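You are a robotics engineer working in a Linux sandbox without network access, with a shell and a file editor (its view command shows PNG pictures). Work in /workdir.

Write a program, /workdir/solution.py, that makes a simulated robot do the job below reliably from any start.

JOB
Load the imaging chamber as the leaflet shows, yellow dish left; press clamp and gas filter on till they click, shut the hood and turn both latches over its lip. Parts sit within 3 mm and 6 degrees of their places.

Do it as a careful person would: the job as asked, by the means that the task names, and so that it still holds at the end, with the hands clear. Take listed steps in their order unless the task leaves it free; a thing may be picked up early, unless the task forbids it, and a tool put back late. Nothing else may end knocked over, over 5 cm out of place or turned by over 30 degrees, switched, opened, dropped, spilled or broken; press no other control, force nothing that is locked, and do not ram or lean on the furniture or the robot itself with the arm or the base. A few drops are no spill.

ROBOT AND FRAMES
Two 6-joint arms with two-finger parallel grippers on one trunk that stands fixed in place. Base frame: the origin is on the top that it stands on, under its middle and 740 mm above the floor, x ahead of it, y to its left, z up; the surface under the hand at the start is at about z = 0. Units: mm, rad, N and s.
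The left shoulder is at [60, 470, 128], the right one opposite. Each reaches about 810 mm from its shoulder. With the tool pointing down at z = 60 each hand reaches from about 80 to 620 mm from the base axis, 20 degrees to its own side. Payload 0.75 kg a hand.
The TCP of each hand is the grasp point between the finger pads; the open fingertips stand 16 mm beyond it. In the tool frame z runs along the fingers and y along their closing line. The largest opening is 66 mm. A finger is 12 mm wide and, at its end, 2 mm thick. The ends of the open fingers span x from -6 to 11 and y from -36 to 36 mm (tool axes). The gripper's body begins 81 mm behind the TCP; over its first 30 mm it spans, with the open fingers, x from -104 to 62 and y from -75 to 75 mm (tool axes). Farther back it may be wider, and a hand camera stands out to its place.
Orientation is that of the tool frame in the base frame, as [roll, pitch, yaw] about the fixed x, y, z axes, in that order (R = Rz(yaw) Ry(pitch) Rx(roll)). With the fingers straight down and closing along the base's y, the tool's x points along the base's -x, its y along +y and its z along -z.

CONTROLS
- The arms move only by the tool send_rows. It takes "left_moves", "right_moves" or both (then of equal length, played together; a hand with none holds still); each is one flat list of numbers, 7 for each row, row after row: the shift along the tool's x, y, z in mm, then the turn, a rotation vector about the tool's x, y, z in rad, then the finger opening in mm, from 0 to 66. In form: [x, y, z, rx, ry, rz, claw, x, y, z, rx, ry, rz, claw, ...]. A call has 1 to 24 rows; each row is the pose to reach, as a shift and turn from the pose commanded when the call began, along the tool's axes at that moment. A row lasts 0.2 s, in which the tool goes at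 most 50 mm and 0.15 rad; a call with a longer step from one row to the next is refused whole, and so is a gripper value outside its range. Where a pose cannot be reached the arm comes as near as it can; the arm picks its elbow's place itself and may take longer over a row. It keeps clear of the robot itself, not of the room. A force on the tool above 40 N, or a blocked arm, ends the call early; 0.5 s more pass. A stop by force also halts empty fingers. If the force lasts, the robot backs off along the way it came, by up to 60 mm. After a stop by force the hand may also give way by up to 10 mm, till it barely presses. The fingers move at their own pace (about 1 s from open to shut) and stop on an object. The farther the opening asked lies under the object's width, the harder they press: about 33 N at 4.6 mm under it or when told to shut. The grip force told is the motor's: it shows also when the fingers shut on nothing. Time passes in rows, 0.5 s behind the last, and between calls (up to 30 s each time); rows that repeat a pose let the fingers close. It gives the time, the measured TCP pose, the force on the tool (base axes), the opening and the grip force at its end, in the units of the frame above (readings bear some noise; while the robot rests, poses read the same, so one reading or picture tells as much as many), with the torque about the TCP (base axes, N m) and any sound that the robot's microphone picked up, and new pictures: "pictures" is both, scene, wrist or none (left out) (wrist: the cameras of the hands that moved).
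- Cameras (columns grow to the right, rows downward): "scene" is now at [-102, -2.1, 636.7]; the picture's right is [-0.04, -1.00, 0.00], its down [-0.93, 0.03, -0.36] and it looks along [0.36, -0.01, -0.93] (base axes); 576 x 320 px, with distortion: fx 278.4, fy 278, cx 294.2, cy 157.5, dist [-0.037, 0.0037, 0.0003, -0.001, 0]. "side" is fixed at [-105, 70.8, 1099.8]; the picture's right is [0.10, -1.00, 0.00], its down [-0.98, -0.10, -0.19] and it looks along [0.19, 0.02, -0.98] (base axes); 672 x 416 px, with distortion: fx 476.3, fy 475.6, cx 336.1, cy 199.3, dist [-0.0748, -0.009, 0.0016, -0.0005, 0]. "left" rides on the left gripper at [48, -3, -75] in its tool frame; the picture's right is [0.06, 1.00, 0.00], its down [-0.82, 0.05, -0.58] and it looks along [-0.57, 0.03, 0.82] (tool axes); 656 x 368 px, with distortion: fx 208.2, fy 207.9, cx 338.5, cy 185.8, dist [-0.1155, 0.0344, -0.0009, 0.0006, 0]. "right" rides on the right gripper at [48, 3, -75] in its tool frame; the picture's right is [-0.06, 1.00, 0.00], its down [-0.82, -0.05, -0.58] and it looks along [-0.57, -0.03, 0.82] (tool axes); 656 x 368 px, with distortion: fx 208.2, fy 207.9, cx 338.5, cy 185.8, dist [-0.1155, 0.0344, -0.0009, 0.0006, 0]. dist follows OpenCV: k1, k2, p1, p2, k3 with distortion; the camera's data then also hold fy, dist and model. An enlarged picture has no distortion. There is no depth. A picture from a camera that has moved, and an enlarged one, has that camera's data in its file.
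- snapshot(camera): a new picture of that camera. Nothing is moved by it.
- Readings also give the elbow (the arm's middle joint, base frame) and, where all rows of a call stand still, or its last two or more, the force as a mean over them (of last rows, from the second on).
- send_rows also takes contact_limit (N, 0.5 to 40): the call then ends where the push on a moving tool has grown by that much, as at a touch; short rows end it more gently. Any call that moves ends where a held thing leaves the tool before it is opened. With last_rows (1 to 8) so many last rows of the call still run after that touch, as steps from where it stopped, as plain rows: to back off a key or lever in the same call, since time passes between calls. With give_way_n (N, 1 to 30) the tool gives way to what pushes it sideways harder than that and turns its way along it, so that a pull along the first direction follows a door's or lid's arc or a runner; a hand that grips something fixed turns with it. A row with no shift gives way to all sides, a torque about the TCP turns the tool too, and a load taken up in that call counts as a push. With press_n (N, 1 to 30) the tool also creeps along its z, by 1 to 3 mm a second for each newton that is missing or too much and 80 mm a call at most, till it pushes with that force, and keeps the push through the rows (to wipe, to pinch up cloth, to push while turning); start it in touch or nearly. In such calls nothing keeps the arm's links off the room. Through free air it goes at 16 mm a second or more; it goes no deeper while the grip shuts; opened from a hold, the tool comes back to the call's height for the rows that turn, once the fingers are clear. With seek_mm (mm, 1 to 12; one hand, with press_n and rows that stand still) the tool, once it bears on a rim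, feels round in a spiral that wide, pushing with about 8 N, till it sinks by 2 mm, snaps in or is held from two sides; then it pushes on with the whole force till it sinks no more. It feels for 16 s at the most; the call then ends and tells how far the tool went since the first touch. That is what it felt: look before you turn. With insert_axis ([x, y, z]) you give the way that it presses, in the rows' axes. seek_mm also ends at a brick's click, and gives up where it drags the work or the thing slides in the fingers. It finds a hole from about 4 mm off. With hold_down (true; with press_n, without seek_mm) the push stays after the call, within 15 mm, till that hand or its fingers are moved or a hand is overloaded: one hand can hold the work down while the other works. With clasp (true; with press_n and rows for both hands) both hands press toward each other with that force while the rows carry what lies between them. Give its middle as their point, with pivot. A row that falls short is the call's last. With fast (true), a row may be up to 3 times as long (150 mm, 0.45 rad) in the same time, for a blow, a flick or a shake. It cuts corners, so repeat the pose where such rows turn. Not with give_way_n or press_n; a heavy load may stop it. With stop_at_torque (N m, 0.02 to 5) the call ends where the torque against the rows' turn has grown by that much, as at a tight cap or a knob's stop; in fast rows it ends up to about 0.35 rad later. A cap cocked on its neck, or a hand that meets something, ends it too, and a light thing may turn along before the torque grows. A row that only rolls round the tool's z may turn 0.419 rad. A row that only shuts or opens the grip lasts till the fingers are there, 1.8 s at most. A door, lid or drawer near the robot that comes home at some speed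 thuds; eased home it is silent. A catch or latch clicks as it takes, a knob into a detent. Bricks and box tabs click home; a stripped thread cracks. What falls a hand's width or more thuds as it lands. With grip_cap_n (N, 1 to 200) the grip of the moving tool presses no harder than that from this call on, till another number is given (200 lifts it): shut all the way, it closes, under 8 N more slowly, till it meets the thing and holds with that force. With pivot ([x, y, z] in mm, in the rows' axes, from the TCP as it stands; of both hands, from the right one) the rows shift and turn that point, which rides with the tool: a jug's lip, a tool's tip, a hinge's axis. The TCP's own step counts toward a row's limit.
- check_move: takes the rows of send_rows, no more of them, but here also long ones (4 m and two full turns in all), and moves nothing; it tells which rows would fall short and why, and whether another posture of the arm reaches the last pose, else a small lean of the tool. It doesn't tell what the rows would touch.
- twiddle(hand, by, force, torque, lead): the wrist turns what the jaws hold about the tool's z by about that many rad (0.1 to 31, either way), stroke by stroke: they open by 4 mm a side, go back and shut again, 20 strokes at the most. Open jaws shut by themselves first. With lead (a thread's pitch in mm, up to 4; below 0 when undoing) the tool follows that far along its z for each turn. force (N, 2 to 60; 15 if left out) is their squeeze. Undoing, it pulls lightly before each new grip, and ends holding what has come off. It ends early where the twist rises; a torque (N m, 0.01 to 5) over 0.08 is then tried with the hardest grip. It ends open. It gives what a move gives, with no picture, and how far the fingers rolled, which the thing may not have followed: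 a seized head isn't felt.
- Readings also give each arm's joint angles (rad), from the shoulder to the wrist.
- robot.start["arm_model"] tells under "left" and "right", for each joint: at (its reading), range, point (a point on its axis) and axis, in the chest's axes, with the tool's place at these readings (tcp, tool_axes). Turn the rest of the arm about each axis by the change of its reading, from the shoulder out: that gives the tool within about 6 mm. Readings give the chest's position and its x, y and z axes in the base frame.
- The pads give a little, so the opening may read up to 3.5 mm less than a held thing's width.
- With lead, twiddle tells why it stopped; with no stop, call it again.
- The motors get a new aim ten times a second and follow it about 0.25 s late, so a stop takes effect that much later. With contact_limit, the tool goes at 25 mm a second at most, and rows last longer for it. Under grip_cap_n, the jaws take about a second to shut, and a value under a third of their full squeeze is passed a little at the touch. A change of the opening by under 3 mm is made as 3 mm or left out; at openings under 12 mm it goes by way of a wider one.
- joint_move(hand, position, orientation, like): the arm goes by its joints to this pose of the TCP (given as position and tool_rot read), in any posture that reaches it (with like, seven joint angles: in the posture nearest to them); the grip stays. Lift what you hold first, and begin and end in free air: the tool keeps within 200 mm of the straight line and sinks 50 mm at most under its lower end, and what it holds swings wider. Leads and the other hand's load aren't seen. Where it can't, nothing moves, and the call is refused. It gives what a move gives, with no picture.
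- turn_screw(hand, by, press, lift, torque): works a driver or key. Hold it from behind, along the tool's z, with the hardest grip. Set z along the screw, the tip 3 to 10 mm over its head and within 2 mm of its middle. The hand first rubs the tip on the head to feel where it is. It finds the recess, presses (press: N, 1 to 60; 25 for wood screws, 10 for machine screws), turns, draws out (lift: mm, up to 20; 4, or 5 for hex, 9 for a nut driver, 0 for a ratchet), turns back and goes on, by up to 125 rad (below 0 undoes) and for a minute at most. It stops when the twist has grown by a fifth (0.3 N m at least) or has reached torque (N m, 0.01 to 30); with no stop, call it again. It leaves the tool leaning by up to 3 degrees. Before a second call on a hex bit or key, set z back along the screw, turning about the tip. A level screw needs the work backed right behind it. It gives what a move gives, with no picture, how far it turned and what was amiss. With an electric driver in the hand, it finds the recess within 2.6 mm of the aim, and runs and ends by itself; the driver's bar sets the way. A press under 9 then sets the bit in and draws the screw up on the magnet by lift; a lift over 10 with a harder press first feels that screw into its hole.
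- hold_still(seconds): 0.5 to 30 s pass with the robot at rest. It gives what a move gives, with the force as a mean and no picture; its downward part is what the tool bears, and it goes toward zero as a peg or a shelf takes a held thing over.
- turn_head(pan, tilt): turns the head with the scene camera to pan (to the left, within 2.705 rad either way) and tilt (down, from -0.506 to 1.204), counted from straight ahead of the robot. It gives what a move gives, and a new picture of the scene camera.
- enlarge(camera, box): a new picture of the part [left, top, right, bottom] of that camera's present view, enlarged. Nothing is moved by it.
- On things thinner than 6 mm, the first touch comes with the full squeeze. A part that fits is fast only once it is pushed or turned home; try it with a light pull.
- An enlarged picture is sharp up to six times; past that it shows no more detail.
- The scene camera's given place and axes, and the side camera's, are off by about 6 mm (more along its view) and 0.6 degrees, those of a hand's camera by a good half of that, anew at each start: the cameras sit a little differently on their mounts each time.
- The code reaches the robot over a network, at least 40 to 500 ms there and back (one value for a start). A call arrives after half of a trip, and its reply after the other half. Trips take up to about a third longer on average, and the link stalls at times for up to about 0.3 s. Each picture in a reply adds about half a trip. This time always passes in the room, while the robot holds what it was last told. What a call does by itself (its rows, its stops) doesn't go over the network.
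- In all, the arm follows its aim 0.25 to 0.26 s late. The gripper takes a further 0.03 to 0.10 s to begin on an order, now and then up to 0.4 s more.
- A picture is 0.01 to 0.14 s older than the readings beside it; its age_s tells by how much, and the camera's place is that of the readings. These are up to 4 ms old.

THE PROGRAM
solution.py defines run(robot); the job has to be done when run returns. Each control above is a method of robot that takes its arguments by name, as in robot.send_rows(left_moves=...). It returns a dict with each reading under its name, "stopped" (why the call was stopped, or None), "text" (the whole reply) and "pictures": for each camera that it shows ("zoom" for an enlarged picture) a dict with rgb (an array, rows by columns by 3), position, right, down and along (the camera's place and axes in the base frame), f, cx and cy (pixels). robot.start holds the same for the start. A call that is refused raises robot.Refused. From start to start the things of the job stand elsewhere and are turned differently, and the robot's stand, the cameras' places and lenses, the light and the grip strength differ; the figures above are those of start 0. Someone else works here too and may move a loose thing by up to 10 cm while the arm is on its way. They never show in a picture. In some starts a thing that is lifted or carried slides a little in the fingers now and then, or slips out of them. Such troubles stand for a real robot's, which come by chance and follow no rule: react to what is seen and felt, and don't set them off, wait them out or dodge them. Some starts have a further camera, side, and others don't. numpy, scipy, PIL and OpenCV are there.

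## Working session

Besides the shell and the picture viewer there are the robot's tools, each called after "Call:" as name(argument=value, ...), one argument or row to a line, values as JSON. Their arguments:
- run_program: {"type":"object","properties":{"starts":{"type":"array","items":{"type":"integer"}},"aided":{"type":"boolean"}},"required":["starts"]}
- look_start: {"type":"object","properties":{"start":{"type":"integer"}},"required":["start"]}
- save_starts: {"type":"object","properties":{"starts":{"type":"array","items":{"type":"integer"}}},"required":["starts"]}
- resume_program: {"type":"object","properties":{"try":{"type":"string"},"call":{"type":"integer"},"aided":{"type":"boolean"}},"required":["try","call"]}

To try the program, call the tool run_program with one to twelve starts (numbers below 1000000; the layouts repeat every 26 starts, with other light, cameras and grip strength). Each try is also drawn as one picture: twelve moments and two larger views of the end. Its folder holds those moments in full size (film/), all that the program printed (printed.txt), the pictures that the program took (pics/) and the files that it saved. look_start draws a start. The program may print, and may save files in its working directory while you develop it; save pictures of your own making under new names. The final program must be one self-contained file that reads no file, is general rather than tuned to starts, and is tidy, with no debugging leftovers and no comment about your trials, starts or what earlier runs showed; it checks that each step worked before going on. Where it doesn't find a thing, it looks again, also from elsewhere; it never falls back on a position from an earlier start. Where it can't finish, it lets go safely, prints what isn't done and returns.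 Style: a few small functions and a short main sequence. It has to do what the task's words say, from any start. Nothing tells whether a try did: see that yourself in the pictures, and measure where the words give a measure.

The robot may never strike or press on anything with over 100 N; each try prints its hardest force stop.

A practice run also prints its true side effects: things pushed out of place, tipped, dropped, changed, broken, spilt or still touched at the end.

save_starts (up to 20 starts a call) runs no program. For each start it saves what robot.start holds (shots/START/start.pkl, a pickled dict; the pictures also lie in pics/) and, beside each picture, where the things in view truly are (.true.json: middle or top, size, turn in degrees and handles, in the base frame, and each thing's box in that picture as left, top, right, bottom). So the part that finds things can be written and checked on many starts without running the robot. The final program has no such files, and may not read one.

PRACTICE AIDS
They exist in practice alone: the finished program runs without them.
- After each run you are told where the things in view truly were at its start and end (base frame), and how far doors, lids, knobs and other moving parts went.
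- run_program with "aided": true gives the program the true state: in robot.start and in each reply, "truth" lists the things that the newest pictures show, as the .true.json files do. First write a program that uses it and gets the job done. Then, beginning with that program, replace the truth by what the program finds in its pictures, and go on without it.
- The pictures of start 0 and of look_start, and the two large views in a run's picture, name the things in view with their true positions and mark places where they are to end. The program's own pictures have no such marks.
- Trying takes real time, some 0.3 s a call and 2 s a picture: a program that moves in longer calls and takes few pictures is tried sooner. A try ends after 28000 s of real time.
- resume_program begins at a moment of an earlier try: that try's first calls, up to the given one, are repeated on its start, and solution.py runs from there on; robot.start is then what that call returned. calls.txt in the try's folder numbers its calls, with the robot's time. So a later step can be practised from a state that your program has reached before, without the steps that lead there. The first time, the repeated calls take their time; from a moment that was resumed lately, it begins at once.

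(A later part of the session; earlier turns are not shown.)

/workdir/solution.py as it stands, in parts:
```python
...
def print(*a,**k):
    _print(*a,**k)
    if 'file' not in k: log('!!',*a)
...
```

```bash
cd /workdir/dev; cat s6_steps.py; cat stats.py; cat z0.py z1.py
```

```text
# ------------------------------------------------------------------ the steps of the job

# Where to aim beside a place, in turn: away from the shoulder and sideways. A pressing hand drifts outward.
AIMS = ((-1.2, 0), (-2, .4), (0, -.4), (-1.2, 1.2), (-1.2, -1.2), (1, .4), (-2.7, -.4))


def tool_at(tips, yaw, lean=0.0):
    """The tool's pose with its fingertips at a pose's origin, leaning about its closing line."""
    return tips @ shift(z=5 * abs(np.sin(lean))) @ spin(z=yaw) @ DOWN @ spin(y=lean) @ inv(TIPS)


def strain(hand, pose, others, opening):
    """How cramped, far or awkward it is for the hand to come down to this pose; infinite if it cannot."""
    slack = min(hand.slack(shift(z=z) @ pose) for z in (0, 50))
    awkward = 8 * wrap(yaw_of(pose @ DOWN) - hand.yaw, 2 * PI) ** 2 + 150 * (1 + pose[2, 2])
    if slack < -15 or awkward > 70:
        return np.inf
    gaps = np.min([hand.gaps(shift(z=z) @ pose, others, opening) for z in (0, 25, 50)], axis=0)
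    cramped = np.square((12 - gaps).clip(min=0)).sum() + 500 * (gaps.min() < 1)
    return awkward + cramped + np.square(min(0, slack - 15)) if gaps.min() > -3 else np.inf


def cheapest(plans, opening, what):
    """Of plans (cost, hand, ways, choice), the hand and choice of the best whose ways are in reach."""
    trials = [(plan[0] + extra, spare, *plan[1:]) for plan in plans if plan[0] < np.inf
              for spare, extra in ((12, 0), (6, 30), (0, 150))]
    for _, spare, hand, ways, choice in sorted(trials, key=lambda trial: trial[0])[:150]:
        if all(hand.reaches(way, opening, spare) for way in ways):
            return hand, choice
    raise Trouble(f"no hand reaches {what}")


def grips(part):
    """The ways to take a part: how far along it, the turn about it, the lean, and the sideways roll of the hand."""
    leans = np.radians((0, -9, -18, 9, 18))
    if part.solids is TROUGH:
        return product((0, -25, 25, -45, 45), (0, PI), leans, np.radians((0, -10, 10, -20, 20)))
    return product([0], np.radians(range(0, 360, 15)), leans, [0])


def lowering_pose(part):
    """The part's pose as it is let go. The trough leans forward, to keep the gripper off the hood."""
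    return part.place() @ shift(z=2) @ spin(x=np.radians(-11)) if part.solids is TROUGH else part.place()


def plan_grip(cell, part):
    """The hand, its pose on the lying part, its pose on the lifted part, and the pose at which the part is let go."""
    others, plans = cell.bodies(part), []

    @cache
    def strain_at_seat(hand, along, turn, lean):
        grip = tool_at(shift(along, 0, part.tips), turn, lean)
        return strain(hand, lowering_pose(part) @ grip, others, part.width + 6)

    for hand, (along, turn, lean, roll) in product(cell.hands, grips(part)):
        grip, hold = (tool_at(shift(along, 0, part.tips) @ spin(x=angle), turn, lean) for angle in (roll, 0))
        cost = abs(along) / 2 + 150 * abs(roll) + 60 * (lean > 0.2)
        cost += strain(hand, part.pose @ grip, others, part.width + 16)
        cost += 40 * sum(len(between(failed, part.pose @ grip, 20)) == 1 for failed in part.tried)
        for way in np.radians(range(0, 360, 180 if part.period else 15)) if cost < np.inf else []:
            goal = lowering_pose(part) @ spin(z=way)
            seating = strain_at_seat(hand, along * np.cos(way), round((turn + way) % (2 * PI), 4), lean)
            plans.append((cost + seating, hand, ([part.pose @ grip], [goal @ hold]), (grip, hold, goal)))
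    return cheapest(plans, part.width + 16, f"the {part.name} and its place")


def pick(hand, part, grip, hold):
    """Comes down on the part, measuring it on the way, and lifts it."""
    planned, tilt = part.pose, .01 if part.pose[2, 3] < part.rest + 5 else .05
    part.tried += (planned @ grip,)
    hand.jaws(min(66, part.width + 16))
    hand.look()
    hand.travel(shift(z=55) @ part.pose @ grip)
    for height, across in ((28, 8), (3, 2), (0, 2)):
        part.pose = squared(hand.measure(part, doubt(across, across / 2, tilt, across / 100)))
        if offset(part, part.pose, planned)[0] > 20:
            part.pose = None
            raise Trouble(f"the {part.name} has been moved")
        if height:
            hand.settle(shift(z=height) @ part.pose @ grip, within=1)
    hand.go(part.pose @ grip, step=3)
    if abs(hand.jaws(0) - part.width + 1) > 3.5:
        raise Trouble(f"the {part.name} is not in the fingers")
    hand.load, hand.hold = part, inv(hand.pose()) @ part.pose @ grip @ inv(hold)
    room = min(base.distance(part.body()[0].points) for base in BASES)
    clear = hand.outward(max(0, 20 - room)) @ hand.pose()           # out from under the arm's base
    hand.taken = clear, hand.hold, hand.error
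    hand.go(shift(z=25) @ hand.pose(), shift(z=25) @ clear, step=6)
    watch(hand, doubt(2, 2, .04, .04))


def watch(hand, covariance=doubt(1.5, 1.5, .02, .02)):
    """Measures the held part anew, and returns its pose."""
    pose = hand.measure(hand.load, covariance)
    hand.hold = inv(hand.pose()) @ pose
    slide = inv(hand.taken[1]) @ hand.hold
    if np.linalg.norm(slide[:3, 3]) > 9 or slide[2, 2] < np.cos(0.25):
        raise Trouble(f"the {hand.load.name} has slid or turned in the fingers")
    return pose


def offset(part, pose, goal):
    """How far the part's outline is beside and above where it would be at goal."""
    corners = part.solids[0].corners * (1, 1, 0) if part.period else np.zeros((1, 3))
    away = apply(pose, corners) - apply(goal, corners)
    return np.hypot(*away[:, :2].T).max(), away[:, 2].max()


def line_up(hand, goal):
    """Holds the part exactly at goal."""
    for _ in range(4):
        hand.settle(goal @ inv(hand.hold))
        beside, above = offset(hand.load, watch(hand), goal)
        if beside < 1 and abs(above) < 3:
            return


def lower(hand, part, goal):
    """Lowers the part to goal and tells whether it got home. Only one that is nearly home is pressed hard."""
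    tool = goal @ inv(hand.hold)
    hand.clicked = False
    hand.go(shift(z=part.entry / 2) @ tool, step=1.3)
    hand.push(tool[2, 3] - 0.3, 14)
    if part.clicks and hand.pose()[2, 3] < tool[2, 3] + 4:
        with suppress(Trouble):
            hand.push(tool[2, 3] - 5, 35)
    hand.go(hand.pose())
    return hand.clicked if part.clicks else offset(part, watch(hand), goal)[1] < part.leeway


def set_down(hand, part, goal):
    """Carries the part over its place and lowers it, aiming a little differently each time it catches."""
    hand.travel(shift(z=part.entry + 20) @ goal @ inv(hand.hold))
    watch(hand, doubt(3, 3, .05, .05))
    hand.settle(shift(z=part.entry + 15) @ goal @ inv(hand.hold), within=1.5)
    for aim in [hand.outward(*aside) @ goal for aside in AIMS]:
        watch(hand)
        line_up(hand, shift(z=part.entry + 4) @ aim)
        if lower(hand, part, aim):
            return
        hand.go(shift(z=part.entry + 10) @ goal @ inv(hand.hold), step=3)
    raise Trouble(f"the {part.name} does not go into its place")


def let_go(hand, width):
    hand.load, hand.clicked = None, False
    hand.jaws(min(66, width + 9))
    hand.go(hand.pose() @ shift(z=-25), step=5)


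def load(cell, part):
    """Puts a part in its place, and makes sure by its click or by a picture that it sits there."""
    if part.fixed:
        return
    view = cell.survey()
    part.before = part.before or view
    hand, (grip, hold, goal) = plan_grip(cell, part)
    pick(hand, part, grip, hold)
    set_down(hand, part, goal)
    part.pose, part.fixed = part.place(), part.clicks
    let_go(hand, part.width)
    if not part.fixed:
        part.pose = hand.measure(part, doubt(2, 2, .03, .02))
        beside, above = offset(part, part.pose, part.place())
        if beside > 3 or above > part.leeway + 0.5:
            raise Trouble(f"the {part.name} does not sit in its place")
        part.pose, part.fixed = level(part.pose, part.place()[2, 3]), True


def hood_angle(cell, view, guesses):
    """Measures how far the hood stands open."""
    hinge, covariance = cell.hood_at(0), doubt(.5, .5, .003, .003)
    covariance[3:, 3:] += np.outer(hinge[:3, 1], hinge[:3, 1]) * 0.08 ** 2
    pose, quality, _ = max((fit(view, HOOD, cell.hood_at(angle), covariance) for angle in guesses),
                           key=lambda result: result[1])
    if quality < 0.35:
        raise Trouble("the hood is not found")
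    turned = inv(hinge) @ pose
    angle = np.arctan2(turned[0, 2], turned[0, 0])
    angle = HOOD_OPEN if angle > HOOD_OPEN - 0.07 else max(0, angle)
    cell.hood.pose = cell.hood_at(angle)
    return angle


def shut_hood(cell):
    """Holds the handle so lightly that it swivels in the fingers, and eases the hood home."""
    def grip(angle, lean):
        handle = shift(*apply(cell.hood_at(angle), HANDLE))
        return handle @ tool_at(shift(), yaw_of(cell.chamber.pose), lean * angle / HOOD_OPEN) @ shift(z=6)

    view = cell.close_up("scene", cell.picture("scene"), [box(both(130), both(90), (0, 170))], cell.chamber.pose)
    view.blockers = MAST
    start, others, plans = hood_angle(cell, view, np.linspace(HOOD_OPEN, 0, 10)), cell.bodies(cell.hood), []
    for hand, lean in product(cell.hands, np.radians((0, -8, -16))):
        way = [grip(angle, lean) for angle in (start, 0)]
        plans.append((sum(strain(hand, pose, others, 40) for pose in way), hand, [[pose] for pose in way], lean))
    hand, lean = cheapest(plans, 40, "the hood")
    hand.jaws(50)
    hand.travel(shift(z=45) @ grip(start, lean))
    for height in (15, 0):
        hand.look()
        hand.settle(shift(z=height) @ grip(start, lean), within=1)
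    if abs(hand.jaws(0, force=10) - 29) > 4:
        raise Trouble("the hood's handle is not in the fingers")
    hand.follow([grip(angle, lean) for angle in np.radians(np.r_[102:15:-3, 15:7:-1, 7:-1.2:-.25]) if angle < start])
    hand.push(grip(0, lean)[2, 3] - 5, 8)
    cell.hood.pose = cell.hood_at(0)
    let_go(hand, 30)
    hand.go(shift(z=40) @ hand.pose())
    if hood_angle(cell, hand.look(cell.hood), [0]) > 0.02:
        raise Trouble("the hood is not shut")


def turn_latch(cell, latch, by):
    """Turns a latch about its axis. The hand leans away from the hood, or grips higher and leans away from the mast."""
    start, others, plans = shift(*latch.pose[:3, 3]) @ spin(z=yaw_of(cell.chamber.pose)), cell.bodies(latch), []

    def grip(share, yaw, lean):
        return start @ shift(z=42 - 20 * lean) @ spin(y=-lean) @ tool_at(shift(), yaw + share * by)

    def share_turned():
        turn = yaw_of(inv(start) @ hand.measure(latch, doubt(.5, .5, .005, .3)))
        latch.pose = start @ spin(z=turn)
        return wrap(turn / by - 0.5, 2) + 0.5

    for hand, *choice in product(cell.hands, both(PI / 2), np.radians((-6, -3, 0, 3, 6))):
        way = [grip(share, *choice) for share in (0, .4, 1)]
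        cost = sum(strain(hand, pose, others, opening) for pose, opening in zip(way, (14, 7, 14)))
        plans.append((cost, hand, [way], choice))
    hand, choice = cheapest(plans, 16, f"the {latch.name}")
    hand.jaws(40)
    hand.travel(shift(z=45) @ grip(0, *choice))
    share = share_turned()
    hand.jaws(16)
    for height in (22, 12):
        hand.look()
        hand.settle(shift(z=height) @ grip(share, *choice))
    hand.go(grip(share, *choice), step=3)
    if abs(hand.jaws(0) - 6) > 3:
        raise Trouble(f"the {latch.name} is not in the fingers")
    hand.follow([grip(share, *choice) for share in np.linspace(share, 1.02, 20)])
    latch.pose = start @ spin(z=by)
    let_go(hand, 6)
    if share_turned() < 0.95:
        raise Trouble(f"the {latch.name} is not turned home")


def put_back(hand, part):
    """Stands the part down where it was picked up, with the arm as it was then."""
    with suppress(Trouble):
        hand.go(shift(z=20) @ hand.pose())
    tool, first_hold, hand.error = hand.taken
    corners = np.vstack([solid.corners for solid in part.solids])
    was, now = (apply(tool @ hold, corners) for hold in (first_hold, hand.hold))
    tool = shift(*(was - now).mean(0)[:2], was[:, 2].min() - now[:, 2].min()) @ tool
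    hand.travel(shift(z=45) @ tool)
    for aim in [hand.outward(*aside) @ tool for aside in AIMS]:
        with suppress(Trouble):
            hand.settle(shift(z=part.entry + 4) @ aim)
            hand.push(tool[2, 3] - 3, 12)
        if hand.pose()[2, 3] < tool[2, 3] + 3:
            break
    hand.go(hand.pose())


def clear_hands(cell):
    """Puts back a part that is still held, lets go and parks."""
    for hand in cell.hands:
        if hand.load:
            if hand.jaws(0) > 4:
                put_back(hand, hand.load)
            hand.load.pose = None
        if not hand.parked():
            with suppress(Trouble):
                let_go(hand, hand.reading("opening"))
            hand.park()


def attempt(cell, step, *details):
    """Tries a step a few times, each time with the hands clear at first, and tells whether it worked."""
    for _ in range(8):
        try:
            clear_hands(cell)
            step(cell, *details)
            return True
        except (Trouble, cell.robot.Refused) as trouble:
            print(trouble)
    return False


def run(robot):
    cell = Cell(robot)
    steps = [("find the chamber", Cell.set_up),
             *((f"load the {part.name}", load, part) for part in cell.parts),
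             ("shut the hood", shut_hood),
             *((f"turn the {latch.name}", turn_latch, latch, by) for latch, by in zip(cell.latches, both(PI / 2)))]
    while steps and attempt(cell, *steps[0][1:]):
        steps.pop(0)
    if not attempt(cell, clear_hands):
        steps.append(("clear the hands", clear_hands))
    print("Not done: " + ", ".join(name for name, *_ in steps) if steps else "The chamber is loaded, shut and latched.")
import sys,re,glob,collections
for d in sys.argv[1:]:
    L=open(d+'/log.txt').read().split('\n'); q={}; step=''; notes=[]; F=0; cnt=collections.Counter(); fin=[]
    for i,l in enumerate(L):
        m=re.match(r'\s+fit (\d+) (\w+) q=([\d.]+) n=(\d+)',l)
        if m and int(m[4])>=12 and (m[2] not in q or float(m[3])<q[m[2]][0]): q[m[2]]=(float(m[3]),m[1])
        if l.startswith('>> load') or l.startswith('>> shut') or l.startswith('>> turn'): step=l[3:].replace('load ','').replace('cover of the ','c.')
        if l.startswith('>> lower'): cnt[step]+=1
        if 'wiggled' in l: notes.append('wiggle@'+step)
        if l.startswith('!!'): notes.append(l[:70]+'@'+step)
        if 'thud' in l: notes.append('THUD@'+step)
        m=re.search(r'F \[\s*([-\d.]+)\s+([-\d.]+)\s+([-\d.]+)',l)
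        if m:
            f=sum(float(x)**2 for x in m.groups())**.5
            if f>F: F,Fs=f,step
        if l.startswith('   offset') and any('let_go' in x for x in L[i-9:i]): fin.append('%s/%s'%tuple('%.1f'%float(x) for x in l.split()[1:3]))
    print(d.split('/')[-1],'Fmax %.0f@%s'%(F,Fs),' '.join('%s %.2f#%s'%(k[:4],*v) for k,v in q.items()))
    print('    seated',' '.join(fin),'| relower',{k:v for k,v in cnt.items() if v>1},'|',notes)

import pickle as _pk, time as _time
np.set_printoptions(precision=1, suppress=True, linewidth=220)
_LOG=[]; _fit=fit; _OUT=open('log.txt','w')
def log(*a): print(*a,file=_OUT,flush=True)
def _show(view,solids,pose,text,sc=1.5):
    im=(255*(view.rgb/255)**0.75).astype(np.uint8)
    im=cv2.resize(im,None,fx=sc,fy=sc,interpolation=cv2.INTER_CUBIC)[:,:,::-1].copy()
    px,nr,_,tones=outline(view,solids,pose)
    if len(px):
        gap,w=nearest_edges(view,px,nr,tones,.8)
        for u,k in zip(px,w): cv2.circle(im,tuple(np.round(((u+0.5)*sc-0.5)*16).astype(int).tolist()),14,(0,255,0) if k>.15 else (255,0,255),-1,cv2.LINE_AA,4)
    cv2.putText(im,text,(3,14),0,0.5,(0,0,0),3); cv2.putText(im,text,(3,14),0,0.5,(0,255,255),1)
    return im
def fit(view,solids,guess,covariance,tries=3):
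    r=_fit(view,solids,guess,covariance,tries); n=len(_LOG)
    name=next((k for k,v in globals().items() if v is solids),'marks' if len(solids)>8 else 'other')
    t=twist_to(guess,r[0]); npx=len(outline(view,solids,r[0])[0])
    text='fit %d %s q=%.2f n=%d d=%s %s'%(n,name,r[1],npx,t[:3],np.degrees(t[3:])); log('   ',text)
    cv2.imwrite('fit_%03d.jpg'%n,_show(view,solids,r[0],text),[1,88])
    _LOG.append(dict(name=name,rgb=view.rgb.astype(np.uint8),focal=view.focal,centre=view.centre,dist=view.dist,view=view.pose,guess=guess,cov=covariance,pose=r[0],q=r[1]))
    return r
def dump(): _pk.dump(_LOG,open('fits.pkl','wb'))

_run=run; _TR={}
def _wrapm(cls,name,after):
    f=getattr(cls,name)
    def g(self,*a,**k):
        try: return f(self,*a,**k)
        finally: after(self,*a,**k)
    setattr(cls,name,g)
def _after_send(h,aims,**k):
    r=h.reply; extra=[l for l in r['text'].split('\n') if any(w in l.lower() for w in('sound','click','thud','heard','short','stop'))]
    log(h.side,'t=%.0f'%r['t'],'rows',len(aims),'at',h.pose()[:3,3],'F',np.array(h.reading('wrist_force')),'open',h.reading('opening'),r['stopped'] or '',*extra)
_wrapm(Hand,'send',_after_send)
def _after_settle(h,goal,within=.5):
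    t=twist_to(h.pose(),goal); log('  settled miss',t[:3],np.degrees(t[3:]),'sag',h.sag*1000)
_wrapm(Hand,'settle',_after_settle)
def _after_look(h,at=None): log('  look err',np.degrees(h.error[:6]),h.error[6:])
_wrapm(Hand,'look',_after_look)
_reaches=Hand.reaches
def _r2(h,poses,opening,spare):
    r=_reaches(h,poses,opening,spare)
    if not r or spare<12: log('   reaches',h.side,poses[0][:3,3],spare,r)
    return r
Hand.reaches=_r2
_print=print
def print(*a,**k):
    _print(*a,**k)
    if 'file' not in k: log('!!',*a)
def _trace(name):
    f=globals()[name]
    def g(*a,**k):
        t0=_time.time(); log('>>',name,*[x.name for x in a if hasattr(x,'name')])
        r=f(*a,**k)
        if name=='plan_grip': log('   plan',r[0].side,'yaw',np.degrees(yaw_of(a[1].pose@r[1][0]@DOWN)).round(),'lean',np.degrees(np.arcsin(r[1][0][2,0])).round(),r[1][0][:3,3],'seat yaw',np.degrees(yaw_of(r[1][2]@r[1][1]@DOWN)).round(),'%.1fs'%(_time.time()-t0))
        if name=='hood_angle': log('   hood at %.1f'%np.degrees(r))
        if name=='offset': log('   offset %.2f %.2f'%r,(a[1]-a[2])[:3,3],np.degrees(twist_to(a[2],a[1])[3:]))
        return r
    globals()[name]=g
for _n in('load','plan_grip','pick','set_down','line_up','lower','let_go','offset','shut_hood','turn_latch','put_back','hood_angle'):
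    if _n in globals(): _trace(_n)
def run(robot):
    try: _run(robot)
    except Trouble as e: print('GAVE UP',e)
    finally: dump()
```

```bash
cd /workdir/dev; mkdir -p old/v42; cp s[1-8]_*.py old/v42/; cat s[1-8]_*.py > ../solution.py; cd ..; python3 -c "exec(open('solution.py').read())"; awk 'length>120' solution.py | wc -l; wc -l solution.py
python3 - <<'E'
import ast,re,collections
src=open('/workdir/solution.py').read(); t=ast.parse(src)
names=collections.Counter(re.findall(r'[A-Za-z_]\w*',src))
defs=[]
for n in ast.walk(t):
    if isinstance(n,(ast.FunctionDef,ast.ClassDef)): defs.append(n.name)
    elif isinstance(n,ast.Name) and isinstance(n.ctx,ast.Store): defs.append(n.id)
    elif isinstance(n,ast.alias): defs.append(n.asname or n.name)
    elif isinstance(n,ast.Attribute) and isinstance(n.ctx,ast.Store): defs.append(n.attr)
print([d for d in set(defs) if names[d]<2])
E
python3 -m pyflakes solution.py 2>&1 | head; grep -n "truth\|open(\|pickle" solution.py; sed -n 85,100p solution.py; grep -n -B3 "^# -----" solution.py | head -60
```

```text
0
1141 solution.py
[]
python3.13: No module named pyflakes
def wrap(angle, period):
    return (angle + period / 2) % period - period / 2


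def doubt(across, up, tilt, yaw):
    """The covariance of a twist with these standard deviations."""
    return np.diag(np.square([across, across, up, tilt, tilt, yaw]))


# ------------------------------------------------------------------ solids

class Solid:
    """A convex body. Its tone is a weighting of R, G and B that is higher on it than beside it.

    A solid without a tone only stands in the way; a flat one is only a mark on another.
    """
22-    """A step did not work."""
23-
24-
25:# ------------------------------------------------------------------ poses
--
91-    return np.diag(np.square([across, across, up, tilt, tilt, yaw]))
92-
93-
94:# ------------------------------------------------------------------ solids
--
166-    return tuple(-weight for weight in tone)
167-
168-
169:# ------------------------------------------------------------------ shapes of the job's things
--
204-CLUTTER = [box(both(900), both(900), (0, 27), spacing=900)]  # where a loose thing may have been put unseen
205-
206-
207:# ------------------------------------------------------------------ shapes of the robot
--
228-    return fingers(FINGER_BULK, opening, spacing=6) + GRIPPER
229-
230-
231:# ------------------------------------------------------------------ pictures
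--
389-    return poses
390-
391-
392:# ------------------------------------------------------------------ the things on the table
--
591-                self.peg.pose = level(thing.pose, 0)
592-        return whole
593-
594:# ------------------------------------------------------------------ arms
--
838-        self.reply = self.robot.joint_move(hand=self.side, position=self.home[:3, 3].tolist(), orientation=angles)
839-        self.aim = self.home
840-
841:# ------------------------------------------------------------------ the steps of the job
```

```bash
cd /workdir/dev; echo >> s4_cell.py; echo >> s5_hand.py; cat s[1-8]_*.py > ../solution.py; cp s[1-8]_*.py old/v42/; cd ..; python3 -c "exec(open('solution.py').read())"; grep -n -B3 "^# -----" solution.py | tail -10; md5sum solution.py; cp solution.py dev/old/v42/solution.py
```

```text
--
592-        return whole
593-
594-
595:# ------------------------------------------------------------------ arms
--
840-        self.aim = self.home
841-
842-
843:# ------------------------------------------------------------------ the steps of the job
ef59fc79e278a5326a436a1f7e8541be  solution.py
```

Call:
run_program(
  starts=[92,93,94,95,96,97,98,99,100,101,102,103],
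)

```text
start 92: the program ran to its end; ended at 678 s after 455 calls; force stops 0; side effects: none; picture: runs/059_start92/film.png
truly, at the start (base frame, mm): wick trough middle [280.0, 255.0, 10.0], turned -92.0 degrees; dish carrier middle [216.0, 292.0, 17.0], turned -87.0 degrees; imaging dish middle [53.0, -230.0, 7.0], turned -73.0 degrees; dish cover middle [131.0, -192.0, 5.0], turned -123.0 degrees; imaging dish middle [61.0, -92.0, 7.0], turned -129.0 degrees; dish cover middle [238.0, -276.0, 5.0], turned -118.0 degrees; dish clamp middle [30.0, 205.0, 8.0], turned -102.0 degrees; gas filter middle [293.0, -178.0, 24.0], turned -72.0 degrees; chamber hood middle [316.0, 20.0, 85.0], turned to 105.0 degrees (shut 0.0, open 105.0); filter peg middle [293.0, -178.0, 7.0], turned -72.0 degrees; right hood latch middle [137.0, -36.0, 38.0], turned to 0.0 degrees (shut 90.0, open 0.0); leaflet middle [440.0, 351.0, 133.0], turned -97.0 degrees; left hood latch middle [137.0, 76.0, 38.0], turned to 0.0 degrees (shut 90.0, open 0.0)
truly, at the end (base frame, mm): wick trough middle [247.0, 20.0, 26.0], turned -90.0 degrees; dish carrier middle [196.0, 19.0, 33.0], turned -90.0 degrees; imaging dish middle [196.0, 53.0, 26.0], turned -74.0 degrees; dish cover middle [195.0, 52.0, 31.0], turned -122.0 degrees; imaging dish middle [196.0, -15.0, 26.0], turned -129.0 degrees; dish cover middle [196.0, -15.0, 31.0], turned -118.0 degrees; dish clamp middle [196.0, 19.0, 45.0], turned -91.0 degrees; gas filter middle [215.0, -90.0, 42.0], turned -87.0 degrees; leaflet middle [440.0, 351.0, 133.0], turned -97.0 degrees; filter peg middle [292.0, -179.0, 7.0], turned -72.0 degrees
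truly, parts that move: chamber hood turns from 0 (shut) to 105 (open) degrees: 105 at the start, -0 to 105 on the way, -0 at the end; right hood latch turns from 90 (shut) to 0 (open) degrees: 0 at the start, 0 to 90 on the way, 90 at the end; left hood latch turns from 90 (shut) to 0 (open) degrees: 0 at the start, 0 to 90 on the way, 90 at the end
The chamber is loaded, shut and latched.

start 93: the program ran to its end; ended at 885 s after 465 calls; force stops 0; side effects: none; picture: runs/059_start93/film.png
truly, at the start (base frame, mm): wick trough middle [281.0, 209.0, 10.0], turned -85.0 degrees; dish carrier middle [194.0, 290.0, 17.0], turned -77.0 degrees; imaging dish middle [108.0, -296.0, 7.0], turned -107.0 degrees; dish cover middle [218.0, -199.0, 5.0], turned -67.0 degrees; imaging dish middle [19.0, -136.0, 7.0], turned -78.0 degrees; dish cover middle [236.0, -270.0, 5.0], turned -81.0 degrees; dish clamp middle [81.0, 223.0, 8.0], turned -122.0 degrees; gas filter middle [305.0, -180.0, 24.0], turned -64.0 degrees; chamber hood middle [316.0, 20.0, 85.0], turned to 105.0 degrees (shut 0.0, open 105.0); filter peg middle [305.0, -180.0, 7.0], turned -64.0 degrees; leaflet middle [449.0, 365.0, 133.0], turned -100.0 degrees; right hood latch middle [137.0, -36.0, 38.0], turned to 0.0 degrees (shut 90.0, open 0.0); left hood latch middle [137.0, 76.0, 38.0], turned to 0.0 degrees (shut 90.0, open 0.0)
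truly, at the end (base frame, mm): wick trough middle [248.0, 20.0, 26.0], turned -90.0 degrees; dish carrier middle [196.0, 19.0, 33.0], turned -90.0 degrees; imaging dish middle [196.0, 53.0, 26.0], turned -137.0 degrees; dish cover middle [196.0, -15.0, 31.0], turned -67.0 degrees; imaging dish middle [196.0, -15.0, 26.0], turned -78.0 degrees; dish cover middle [196.0, 53.0, 31.0], turned -81.0 degrees; dish clamp middle [196.0, 19.0, 45.0], turned -90.0 degrees; gas filter middle [215.0, -90.0, 42.0], turned -79.0 degrees; leaflet middle [449.0, 365.0, 133.0], turned -100.0 degrees; filter peg middle [305.0, -180.0, 7.0], turned -64.0 degrees
truly, parts that move: chamber hood turns from 0 (shut) to 105 (open) degrees: 105 at the start, -0 to 105 on the way, -0 at the end; right hood latch turns from 90 (shut) to 0 (open) degrees: 0 at the start, 0 to 90 on the way, 90 at the end; left hood latch turns from 90 (shut) to 0 (open) degrees: 0 at the start, 0 to 90 on the way, 90 at the end
The chamber is loaded, shut and latched.

start 94: the program ran to its end; ended at 741 s after 482 calls; force stops 0; side effects: none; picture: runs/059_start94/film.png
truly, at the start (base frame, mm): wick trough middle [286.0, 230.0, 10.0], turned -90.0 degrees; dish carrier middle [203.0, 282.0, 17.0], turned -106.0 degrees; imaging dish middle [121.0, -301.0, 7.0], turned -66.0 degrees; dish cover middle [212.0, -176.0, 5.0], turned -97.0 degrees; imaging dish middle [43.0, -114.0, 7.0], turned -82.0 degrees; dish cover middle [131.0, -226.0, 5.0], turned -100.0 degrees; dish clamp middle [78.0, 226.0, 8.0], turned -80.0 degrees; gas filter middle [280.0, -231.0, 24.0], turned -108.0 degrees; chamber hood middle [316.0, 20.0, 85.0], turned to 105.0 degrees (shut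 0.0, open 105.0); leaflet middle [426.0, 363.0, 133.0], turned -91.0 degrees; left hood latch middle [137.0, 76.0, 38.0], turned to 0.0 degrees (shut 90.0, open 0.0); filter peg middle [280.0, -231.0, 7.0], turned -108.0 degrees; right hood latch middle [137.0, -36.0, 38.0], turned to 0.0 degrees (shut 90.0, open 0.0)
truly, at the end (base frame, mm): wick trough middle [247.0, 20.0, 26.0], turned -90.0 degrees; dish carrier middle [195.0, 20.0, 33.0], turned -90.0 degrees; imaging dish middle [195.0, 54.0, 26.0], turned -32.0 degrees; dish cover middle [196.0, -14.0, 31.0], turned -128.0 degrees; imaging dish middle [195.0, -14.0, 26.0], turned -112.0 degrees; dish cover middle [196.0, 54.0, 31.0], turned -115.0 degrees; dish clamp middle [195.0, 20.0, 45.0], turned -90.0 degrees; gas filter middle [215.0, -90.0, 42.0], turned -108.0 degrees; leaflet middle [426.0, 363.0, 133.0], turned -91.0 degrees; filter peg middle [280.0, -231.0, 7.0], turned -108.0 degrees
truly, parts that move: chamber hood turns from 0 (shut) to 105 (open) degrees: 105 at the start, -0 to 105 on the way, -0 at the end; left hood latch turns from 90 (shut) to 0 (open) degrees: 0 at the start, 0 to 90 on the way, 90 at the end; right hood latch turns from 90 (shut) to 0 (open) degrees: 0 at the start, 0 to 90 on the way, 90 at the end
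the yellow dish has been moved
The chamber is loaded, shut and latched.

start 95: the program ran to its end; ended at 782 s after 472 calls; force stops 0; side effects: none; picture: runs/059_start95/film.png
truly, at the start (base frame, mm): wick trough middle [244.0, 158.0, 10.0], turned -96.0 degrees; dish carrier middle [168.0, 190.0, 17.0], turned -82.0 degrees; imaging dish middle [93.0, -296.0, 7.0], turned -81.0 degrees; dish cover middle [198.0, -209.0, 5.0], turned -84.0 degrees; imaging dish middle [-5.0, -220.0, 7.0], turned -64.0 degrees; dish cover middle [263.0, -344.0, 5.0], turned -105.0 degrees; dish clamp middle [38.0, 124.0, 8.0], turned -117.0 degrees; gas filter middle [369.0, -190.0, 24.0], turned -113.0 degrees; leaflet middle [406.0, 308.0, 133.0], turned -96.0 degrees; filter peg middle [369.0, -190.0, 7.0], turned -113.0 degrees
truly, at the end (base frame, mm): wick trough middle [197.0, -30.0, 26.0], turned -90.0 degrees; dish carrier middle [145.0, -30.0, 33.0], turned -90.0 degrees; imaging dish middle [145.0, 4.0, 26.0], turned -49.0 degrees; dish cover middle [146.0, -64.0, 31.0], turned -113.0 degrees; imaging dish middle [145.0, -64.0, 26.0], turned -93.0 degrees; dish cover middle [145.0, 3.0, 31.0], turned -105.0 degrees; dish clamp middle [145.0, -30.0, 45.0], turned -90.0 degrees; gas filter middle [165.0, -140.0, 42.0], turned -112.0 degrees; leaflet middle [406.0, 308.0, 133.0], turned -96.0 degrees; filter peg middle [369.0, -191.0, 7.0], turned -113.0 degrees
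truly, parts that move: chamber hood turns from 0 (shut) to 105 (open) degrees: 105 at the start, -0 to 105 on the way, -0 at the end; left hood latch turns from 90 (shut) to 0 (open) degrees: 0 at the start, 0 to 90 on the way, 90 at the end; right hood latch turns from 90 (shut) to 0 (open) degrees: 0 at the start, 0 to 90 on the way, 90 at the end
the trough is not where it was
The chamber is loaded, shut and latched.

start 96: the program ran to its end; ended at 942 s after 468 calls; force stops 0; side effects: none; picture: runs/059_start96/film.png
truly, at the start (base frame, mm): wick trough middle [275.0, 296.0, 10.0], turned -88.0 degrees; dish carrier middle [206.0, 218.0, 17.0], turned -89.0 degrees; imaging dish middle [23.0, -196.0, 7.0], turned -116.0 degrees; dish cover middle [267.0, -166.0, 5.0], turned -81.0 degrees; imaging dish middle [92.0, -161.0, 7.0], turned -81.0 degrees; dish cover middle [327.0, -295.0, 5.0], turned -111.0 degrees; dish clamp middle [18.0, 244.0, 8.0], turned -76.0 degrees; gas filter middle [337.0, -194.0, 24.0], turned -93.0 degrees; chamber hood middle [316.0, 20.0, 85.0], turned to 105.0 degrees (shut 0.0, open 105.0); filter peg middle [337.0, -194.0, 7.0], turned -93.0 degrees; right hood latch middle [137.0, -36.0, 38.0], turned to 0.0 degrees (shut 90.0, open 0.0); left hood latch middle [137.0, 76.0, 38.0], turned to 0.0 degrees (shut 90.0, open 0.0); leaflet middle [436.0, 377.0, 133.0], turned -87.0 degrees
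truly, at the end (base frame, mm): wick trough middle [247.0, 20.0, 26.0], turned -90.0 degrees; dish carrier middle [195.0, 20.0, 33.0], turned -90.0 degrees; imaging dish middle [195.0, 53.0, 26.0], turned -88.0 degrees; dish cover middle [195.0, 52.0, 31.0], turned -73.0 degrees; imaging dish middle [195.0, -15.0, 26.0], turned -106.0 degrees; dish cover middle [195.0, -15.0, 31.0], turned -142.0 degrees; dish clamp middle [195.0, 20.0, 45.0], turned -90.0 degrees; gas filter middle [215.0, -90.0, 42.0], turned -93.0 degrees; leaflet middle [436.0, 377.0, 133.0], turned -87.0 degrees; filter peg middle [336.0, -194.0, 7.0], turned -93.0 degrees
truly, parts that move: chamber hood turns from 0 (shut) to 105 (open) degrees: 105 at the start, -0 to 105 on the way, -0 at the end; right hood latch turns from 90 (shut) to 0 (open) degrees: 0 at the start, 0 to 90 on the way, 90 at the end; left hood latch turns from 90 (shut) to 0 (open) degrees: 0 at the start, 0 to 90 on the way, 90 at the end
The chamber is loaded, shut and latched.

start 97: the program ran to its end; ended at 771 s after 468 calls; force stops 0; side effects: none; picture: runs/059_start97/film.png
truly, at the start (base frame, mm): wick trough middle [315.0, 282.0, 10.0], turned -101.0 degrees; dish carrier middle [212.0, 228.0, 17.0], turned -91.0 degrees; imaging dish middle [35.0, -196.0, 7.0], turned -123.0 degrees; dish cover middle [265.0, -222.0, 5.0], turned -97.0 degrees; imaging dish middle [145.0, -205.0, 7.0], turned -85.0 degrees; dish cover middle [113.0, -306.0, 5.0], turned -59.0 degrees; dish clamp middle [18.0, 167.0, 8.0], turned -81.0 degrees; gas filter middle [359.0, -184.0, 24.0], turned -59.0 degrees; chamber hood middle [316.0, 20.0, 85.0], turned to 105.0 degrees (shut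 0.0, open 105.0); filter peg middle [359.0, -184.0, 7.0], turned -59.0 degrees; leaflet middle [465.0, 409.0, 133.0], turned -91.0 degrees; right hood latch middle [137.0, -36.0, 38.0], turned to 0.0 degrees (shut 90.0, open 0.0); left hood latch middle [137.0, 76.0, 38.0], turned to 0.0 degrees (shut 90.0, open 0.0)
truly, at the end (base frame, mm): wick trough middle [247.0, 20.0, 26.0], turned -90.0 degrees; dish carrier middle [197.0, 19.0, 33.0], turned -90.0 degrees; imaging dish middle [197.0, 54.0, 26.0], turned -124.0 degrees; dish cover middle [196.0, -15.0, 31.0], turned -97.0 degrees; imaging dish middle [196.0, -15.0, 26.0], turned -83.0 degrees; dish cover middle [197.0, 54.0, 31.0], turned 167.0 degrees; dish clamp middle [197.0, 19.0, 45.0], turned -90.0 degrees; gas filter middle [215.0, -90.0, 42.0], turned -58.0 degrees; leaflet middle [465.0, 409.0, 133.0], turned -91.0 degrees; filter peg middle [359.0, -185.0, 7.0], turned -59.0 degrees
truly, parts that move: chamber hood turns from 0 (shut) to 105 (open) degrees: 105 at the start, -0 to 105 on the way, -0 at the end; right hood latch turns from 90 (shut) to 0 (open) degrees: 0 at the start, 0 to 90 on the way, 90 at the end; left hood latch turns from 90 (shut) to 0 (open) degrees: 0 at the start, 0 to 90 on the way, 90 at the end
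The chamber is loaded, shut and latched.

start 98: the program ran to its end; ended at 968 s after 491 calls; force stops 0; side effects: none; picture: runs/059_start98/film.png
truly, at the start (base frame, mm): wick trough middle [322.0, 189.0, 10.0], turned -93.0 degrees; dish carrier middle [210.0, 242.0, 17.0], turned -100.0 degrees; imaging dish middle [58.0, -219.0, 7.0], turned -110.0 degrees; dish cover middle [178.0, -197.0, 5.0], turned -75.0 degrees; imaging dish middle [50.0, -140.0, 7.0], turned -89.0 degrees; dish cover middle [161.0, -295.0, 5.0], turned -88.0 degrees; dish clamp middle [77.0, 246.0, 8.0], turned -110.0 degrees; gas filter middle [294.0, -219.0, 24.0], turned -94.0 degrees; chamber hood middle [316.0, 20.0, 85.0], turned to 105.0 degrees (shut 0.0, open 105.0); leaflet middle [455.0, 382.0, 133.0], turned -90.0 degrees; filter peg middle [294.0, -219.0, 7.0], turned -94.0 degrees; right hood latch middle [137.0, -36.0, 38.0], turned to 0.0 degrees (shut 90.0, open 0.0); left hood latch middle [137.0, 76.0, 38.0], turned to 0.0 degrees (shut 90.0, open 0.0)
truly, at the end (base frame, mm): wick trough middle [248.0, 19.0, 26.0], turned -90.0 degrees; dish carrier middle [195.0, 20.0, 33.0], turned -90.0 degrees; imaging dish middle [195.0, 54.0, 26.0], turned -108.0 degrees; dish cover middle [195.0, 53.0, 31.0], turned -74.0 degrees; imaging dish middle [195.0, -15.0, 26.0], turned -89.0 degrees; dish cover middle [195.0, -15.0, 31.0], turned -87.0 degrees; dish clamp middle [195.0, 20.0, 45.0], turned -90.0 degrees; gas filter middle [215.0, -90.0, 42.0], turned -93.0 degrees; leaflet middle [455.0, 382.0, 133.0], turned -90.0 degrees; filter peg middle [294.0, -219.0, 7.0], turned -94.0 degrees
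truly, parts that move: chamber hood turns from 0 (shut) to 105 (open) degrees: 105 at the start, -0 to 105 on the way, -0 at the end; right hood latch turns from 90 (shut) to 0 (open) degrees: 0 at the start, 0 to 90 on the way, 90 at the end; left hood latch turns from 90 (shut) to 0 (open) degrees: 0 at the start, 0 to 90 on the way, 90 at the end
the carrier has been moved
The chamber is loaded, shut and latched.

start 99: the program ran to its end; ended at 806 s after 531 calls; force stops 0; side effects: none; picture: runs/059_start99/film.png
truly, at the start (base frame, mm): wick trough middle [285.0, 245.0, 10.0], turned -90.0 degrees; dish carrier middle [217.0, 243.0, 17.0], turned -94.0 degrees; imaging dish middle [-4.0, -135.0, 7.0], turned -77.0 degrees; dish cover middle [211.0, -208.0, 5.0], turned -94.0 degrees; imaging dish middle [85.0, -141.0, 7.0], turned -80.0 degrees; dish cover middle [259.0, -289.0, 5.0], turned -92.0 degrees; dish clamp middle [26.0, 235.0, 8.0], turned -94.0 degrees; gas filter middle [365.0, -202.0, 24.0], turned -123.0 degrees; chamber hood middle [316.0, 20.0, 85.0], turned to 105.0 degrees (shut 0.0, open 105.0); leaflet middle [443.0, 361.0, 133.0], turned -99.0 degrees; filter peg middle [365.0, -202.0, 7.0], turned -123.0 degrees; right hood latch middle [137.0, -36.0, 38.0], turned to 0.0 degrees (shut 90.0, open 0.0); left hood latch middle [137.0, 76.0, 38.0], turned to 0.0 degrees (shut 90.0, open 0.0)
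truly, at the end (base frame, mm): wick trough middle [248.0, 19.0, 26.0], turned -90.0 degrees; dish carrier middle [196.0, 19.0, 33.0], turned -90.0 degrees; imaging dish middle [196.0, 54.0, 26.0], turned -47.0 degrees; dish cover middle [196.0, 54.0, 31.0], turned -109.0 degrees; imaging dish middle [195.0, -15.0, 26.0], turned -77.0 degrees; dish cover middle [195.0, -15.0, 31.0], turned -92.0 degrees; dish clamp middle [196.0, 19.0, 45.0], turned -90.0 degrees; gas filter middle [215.0, -90.0, 42.0], turned -122.0 degrees; leaflet middle [443.0, 361.0, 133.0], turned -99.0 degrees; filter peg middle [365.0, -202.0, 7.0], turned -123.0 degrees
truly, parts that move: chamber hood turns from 0 (shut) to 105 (open) degrees: 105 at the start, 0 to 105 on the way, -0 at the end; right hood latch turns from 90 (shut) to 0 (open) degrees: 0 at the start, 0 to 90 on the way, 90 at the end; left hood latch turns from 90 (shut) to 0 (open) degrees: 0 at the start, 0 to 90 on the way, 90 at the end
the cover of the yellow dish has slid or turned in the fingers
The chamber is loaded, shut and latched.

start 100: the program ran to its end; ended at 844 s after 505 calls; force stops 0; side effects: none; picture: runs/059_start100/film.png
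truly, at the start (base frame, mm): wick trough middle [285.0, 245.0, 10.0], turned -90.0 degrees; dish carrier middle [212.0, 266.0, 17.0], turned -102.0 degrees; imaging dish middle [-1.0, -236.0, 7.0], turned -113.0 degrees; dish cover middle [138.0, -201.0, 5.0], turned -126.0 degrees; imaging dish middle [70.0, -69.0, 7.0], turned -100.0 degrees; dish cover middle [313.0, -208.0, 5.0], turned -109.0 degrees; dish clamp middle [54.0, 258.0, 8.0], turned -80.0 degrees; gas filter middle [397.0, -200.0, 24.0], turned -63.0 degrees; chamber hood middle [316.0, 20.0, 85.0], turned to 105.0 degrees (shut 0.0, open 105.0); right hood latch middle [137.0, -36.0, 38.0], turned to 0.0 degrees (shut 90.0, open 0.0); left hood latch middle [137.0, 76.0, 38.0], turned to 0.0 degrees (shut 90.0, open 0.0); leaflet middle [443.0, 402.0, 133.0], turned -82.0 degrees; filter peg middle [397.0, -200.0, 7.0], turned -63.0 degrees
truly, at the end (base frame, mm): wick trough middle [247.0, 20.0, 26.0], turned -90.0 degrees; dish carrier middle [196.0, 19.0, 33.0], turned -90.0 degrees; imaging dish middle [196.0, 53.0, 26.0], turned -102.0 degrees; dish cover middle [197.0, 53.0, 31.0], turned -127.0 degrees; imaging dish middle [196.0, -14.0, 26.0], turned -146.0 degrees; dish cover middle [195.0, -14.0, 31.0], turned -140.0 degrees; dish clamp middle [196.0, 19.0, 45.0], turned -90.0 degrees; gas filter middle [215.0, -90.0, 42.0], turned -65.0 degrees; leaflet middle [443.0, 402.0, 133.0], turned -82.0 degrees; filter peg middle [395.0, -201.0, 7.0], turned -64.0 degrees
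truly, parts that move: chamber hood turns from 0 (shut) to 105 (open) degrees: 105 at the start, 0 to 105 on the way, -0 at the end; right hood latch turns from 90 (shut) to 0 (open) degrees: 0 at the start, 0 to 90 on the way, 90 at the end; left hood latch turns from 90 (shut) to 0 (open) degrees: 0 at the start, 0 to 90 on the way, 90 at the end
The chamber is loaded, shut and latched.

start 101: the program ran to its end; ended at 712 s after 470 calls; force stops 0; side effects: none; picture: runs/059_start101/film.png
truly, at the start (base frame, mm): wick trough middle [291.0, 270.0, 10.0], turned -91.0 degrees; dish carrier middle [199.0, 252.0, 17.0], turned -74.0 degrees; imaging dish middle [53.0, -293.0, 7.0], turned -78.0 degrees; dish cover middle [251.0, -197.0, 5.0], turned -88.0 degrees; imaging dish middle [69.0, -208.0, 7.0], turned -129.0 degrees; dish cover middle [188.0, -269.0, 5.0], turned -84.0 degrees; dish clamp middle [41.0, 198.0, 8.0], turned -92.0 degrees; gas filter middle [370.0, -231.0, 24.0], turned -107.0 degrees; chamber hood middle [316.0, 20.0, 85.0], turned to 105.0 degrees (shut 0.0, open 105.0); filter peg middle [370.0, -231.0, 7.0], turned -107.0 degrees; right hood latch middle [137.0, -36.0, 38.0], turned to 0.0 degrees (shut 90.0, open 0.0); leaflet middle [455.0, 325.0, 133.0], turned -98.0 degrees; left hood latch middle [137.0, 76.0, 38.0], turned to 0.0 degrees (shut 90.0, open 0.0)
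truly, at the end (base frame, mm): wick trough middle [247.0, 19.0, 26.0], turned -90.0 degrees; dish carrier middle [195.0, 19.0, 33.0], turned -90.0 degrees; imaging dish middle [196.0, 54.0, 26.0], turned -48.0 degrees; dish cover middle [196.0, 53.0, 31.0], turned -58.0 degrees; imaging dish middle [196.0, -14.0, 26.0], turned -143.0 degrees; dish cover middle [196.0, -14.0, 31.0], turned -114.0 degrees; dish clamp middle [195.0, 19.0, 45.0], turned -90.0 degrees; gas filter middle [215.0, -90.0, 42.0], turned -107.0 degrees; leaflet middle [455.0, 325.0, 133.0], turned -98.0 degrees; filter peg middle [370.0, -231.0, 7.0], turned -107.0 degrees
truly, parts that move: chamber hood turns from 0 (shut) to 105 (open) degrees: 105 at the start, -0 to 105 on the way, -0 at the end; right hood latch turns from 90 (shut) to 0 (open) degrees: 0 at the start, 0 to 90 on the way, 90 at the end; left hood latch turns from 90 (shut) to 0 (open) degrees: 0 at the start, 0 to 90 on the way, 90 at the end
The chamber is loaded, shut and latched.

start 102: the program ran to its end; ended at 822 s after 472 calls; force stops 0; side effects: none; picture: runs/059_start102/film.png
truly, at the start (base frame, mm): wick trough middle [225.0, 343.0, 10.0], turned -83.0 degrees; dish carrier middle [148.0, 261.0, 17.0], turned -90.0 degrees; imaging dish middle [14.0, -122.0, 7.0], turned -78.0 degrees; dish cover middle [184.0, -148.0, 5.0], turned -83.0 degrees; imaging dish middle [75.0, -175.0, 7.0], turned -99.0 degrees; dish cover middle [118.0, -265.0, 5.0], turned -118.0 degrees; dish clamp middle [-2.0, 229.0, 8.0], turned -100.0 degrees; gas filter middle [308.0, -186.0, 24.0], turned -111.0 degrees; leaflet middle [374.0, 327.0, 133.0], turned -88.0 degrees; filter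 peg middle [308.0, -186.0, 7.0], turned -111.0 degrees; chamber hood middle [266.0, 70.0, 85.0], turned to 105.0 degrees (shut 0.0, open 105.0)
truly, at the end (base frame, mm): wick trough middle [197.0, 70.0, 26.0], turned -90.0 degrees; dish carrier middle [145.0, 70.0, 33.0], turned -90.0 degrees; imaging dish middle [145.0, 104.0, 26.0], turned -64.0 degrees; dish cover middle [145.0, 105.0, 31.0], turned -83.0 degrees; imaging dish middle [146.0, 36.0, 26.0], turned -100.0 degrees; dish cover middle [145.0, 36.0, 31.0], turned -118.0 degrees; dish clamp middle [145.0, 70.0, 45.0], turned -90.0 degrees; gas filter middle [165.0, -40.0, 42.0], turned -111.0 degrees; leaflet middle [374.0, 327.0, 133.0], turned -88.0 degrees; filter peg middle [308.0, -186.0, 7.0], turned -111.0 degrees; left hood latch middle [88.0, 125.0, 38.0], turned to 90.0 degrees (shut 90.0, open 0.0)
truly, parts that move: chamber hood turns from 0 (shut) to 105 (open) degrees: 105 at the start, -0 to 105 on the way, -0 at the end; left hood latch turns from 90 (shut) to 0 (open) degrees: 0 at the start, 0 to 90 on the way, 90 at the end; right hood latch turns from 90 (shut) to 0 (open) degrees: 0 at the start, 0 to 90 on the way, 90 at the end
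The chamber is loaded, shut and latched.

start 103: the program ran to its end; ended at 791 s after 483 calls; force stops 0; side effects: none; picture: runs/059_start103/film.png
truly, at the start (base frame, mm): wick trough middle [293.0, 276.0, 10.0], turned -87.0 degrees; dish carrier middle [204.0, 236.0, 17.0], turned -103.0 degrees; imaging dish middle [126.0, -265.0, 7.0], turned -64.0 degrees; dish cover middle [119.0, -167.0, 5.0], turned -88.0 degrees; imaging dish middle [44.0, -191.0, 7.0], turned -116.0 degrees; dish cover middle [229.0, -210.0, 5.0], turned -90.0 degrees; dish clamp middle [34.0, 181.0, 8.0], turned -75.0 degrees; gas filter middle [331.0, -125.0, 24.0], turned -115.0 degrees; chamber hood middle [316.0, 20.0, 85.0], turned to 105.0 degrees (shut 0.0, open 105.0); filter peg middle [331.0, -125.0, 7.0], turned -115.0 degrees; left hood latch middle [137.0, 76.0, 38.0], turned to 0.0 degrees (shut 90.0, open 0.0); right hood latch middle [137.0, -36.0, 38.0], turned to 0.0 degrees (shut 90.0, open 0.0); leaflet middle [458.0, 376.0, 133.0], turned -95.0 degrees
truly, at the end (base frame, mm): wick trough middle [247.0, 20.0, 26.0], turned -90.0 degrees; dish carrier middle [195.0, 20.0, 33.0], turned -90.0 degrees; imaging dish middle [195.0, 53.0, 26.0], turned -63.0 degrees; dish cover middle [195.0, 52.0, 31.0], turned -88.0 degrees; imaging dish middle [195.0, -14.0, 26.0], turned -117.0 degrees; dish cover middle [196.0, -15.0, 31.0], turned -90.0 degrees; dish clamp middle [195.0, 20.0, 45.0], turned -90.0 degrees; gas filter middle [215.0, -90.0, 42.0], turned -85.0 degrees; leaflet middle [458.0, 376.0, 133.0], turned -95.0 degrees; filter peg middle [331.0, -125.0, 7.0], turned -115.0 degrees
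truly, parts that move: chamber hood turns from 0 (shut) to 105 (open) degrees: 105 at the start, -0 to 105 on the way, -0 at the end; left hood latch turns from 90 (shut) to 0 (open) degrees: 0 at the start, 0 to 90 on the way, 90 at the end; right hood latch turns from 90 (shut) to 0 (open) degrees: 0 at the start, 0 to 90 on the way, 90 at the end
The chamber is loaded, shut and latched.
```

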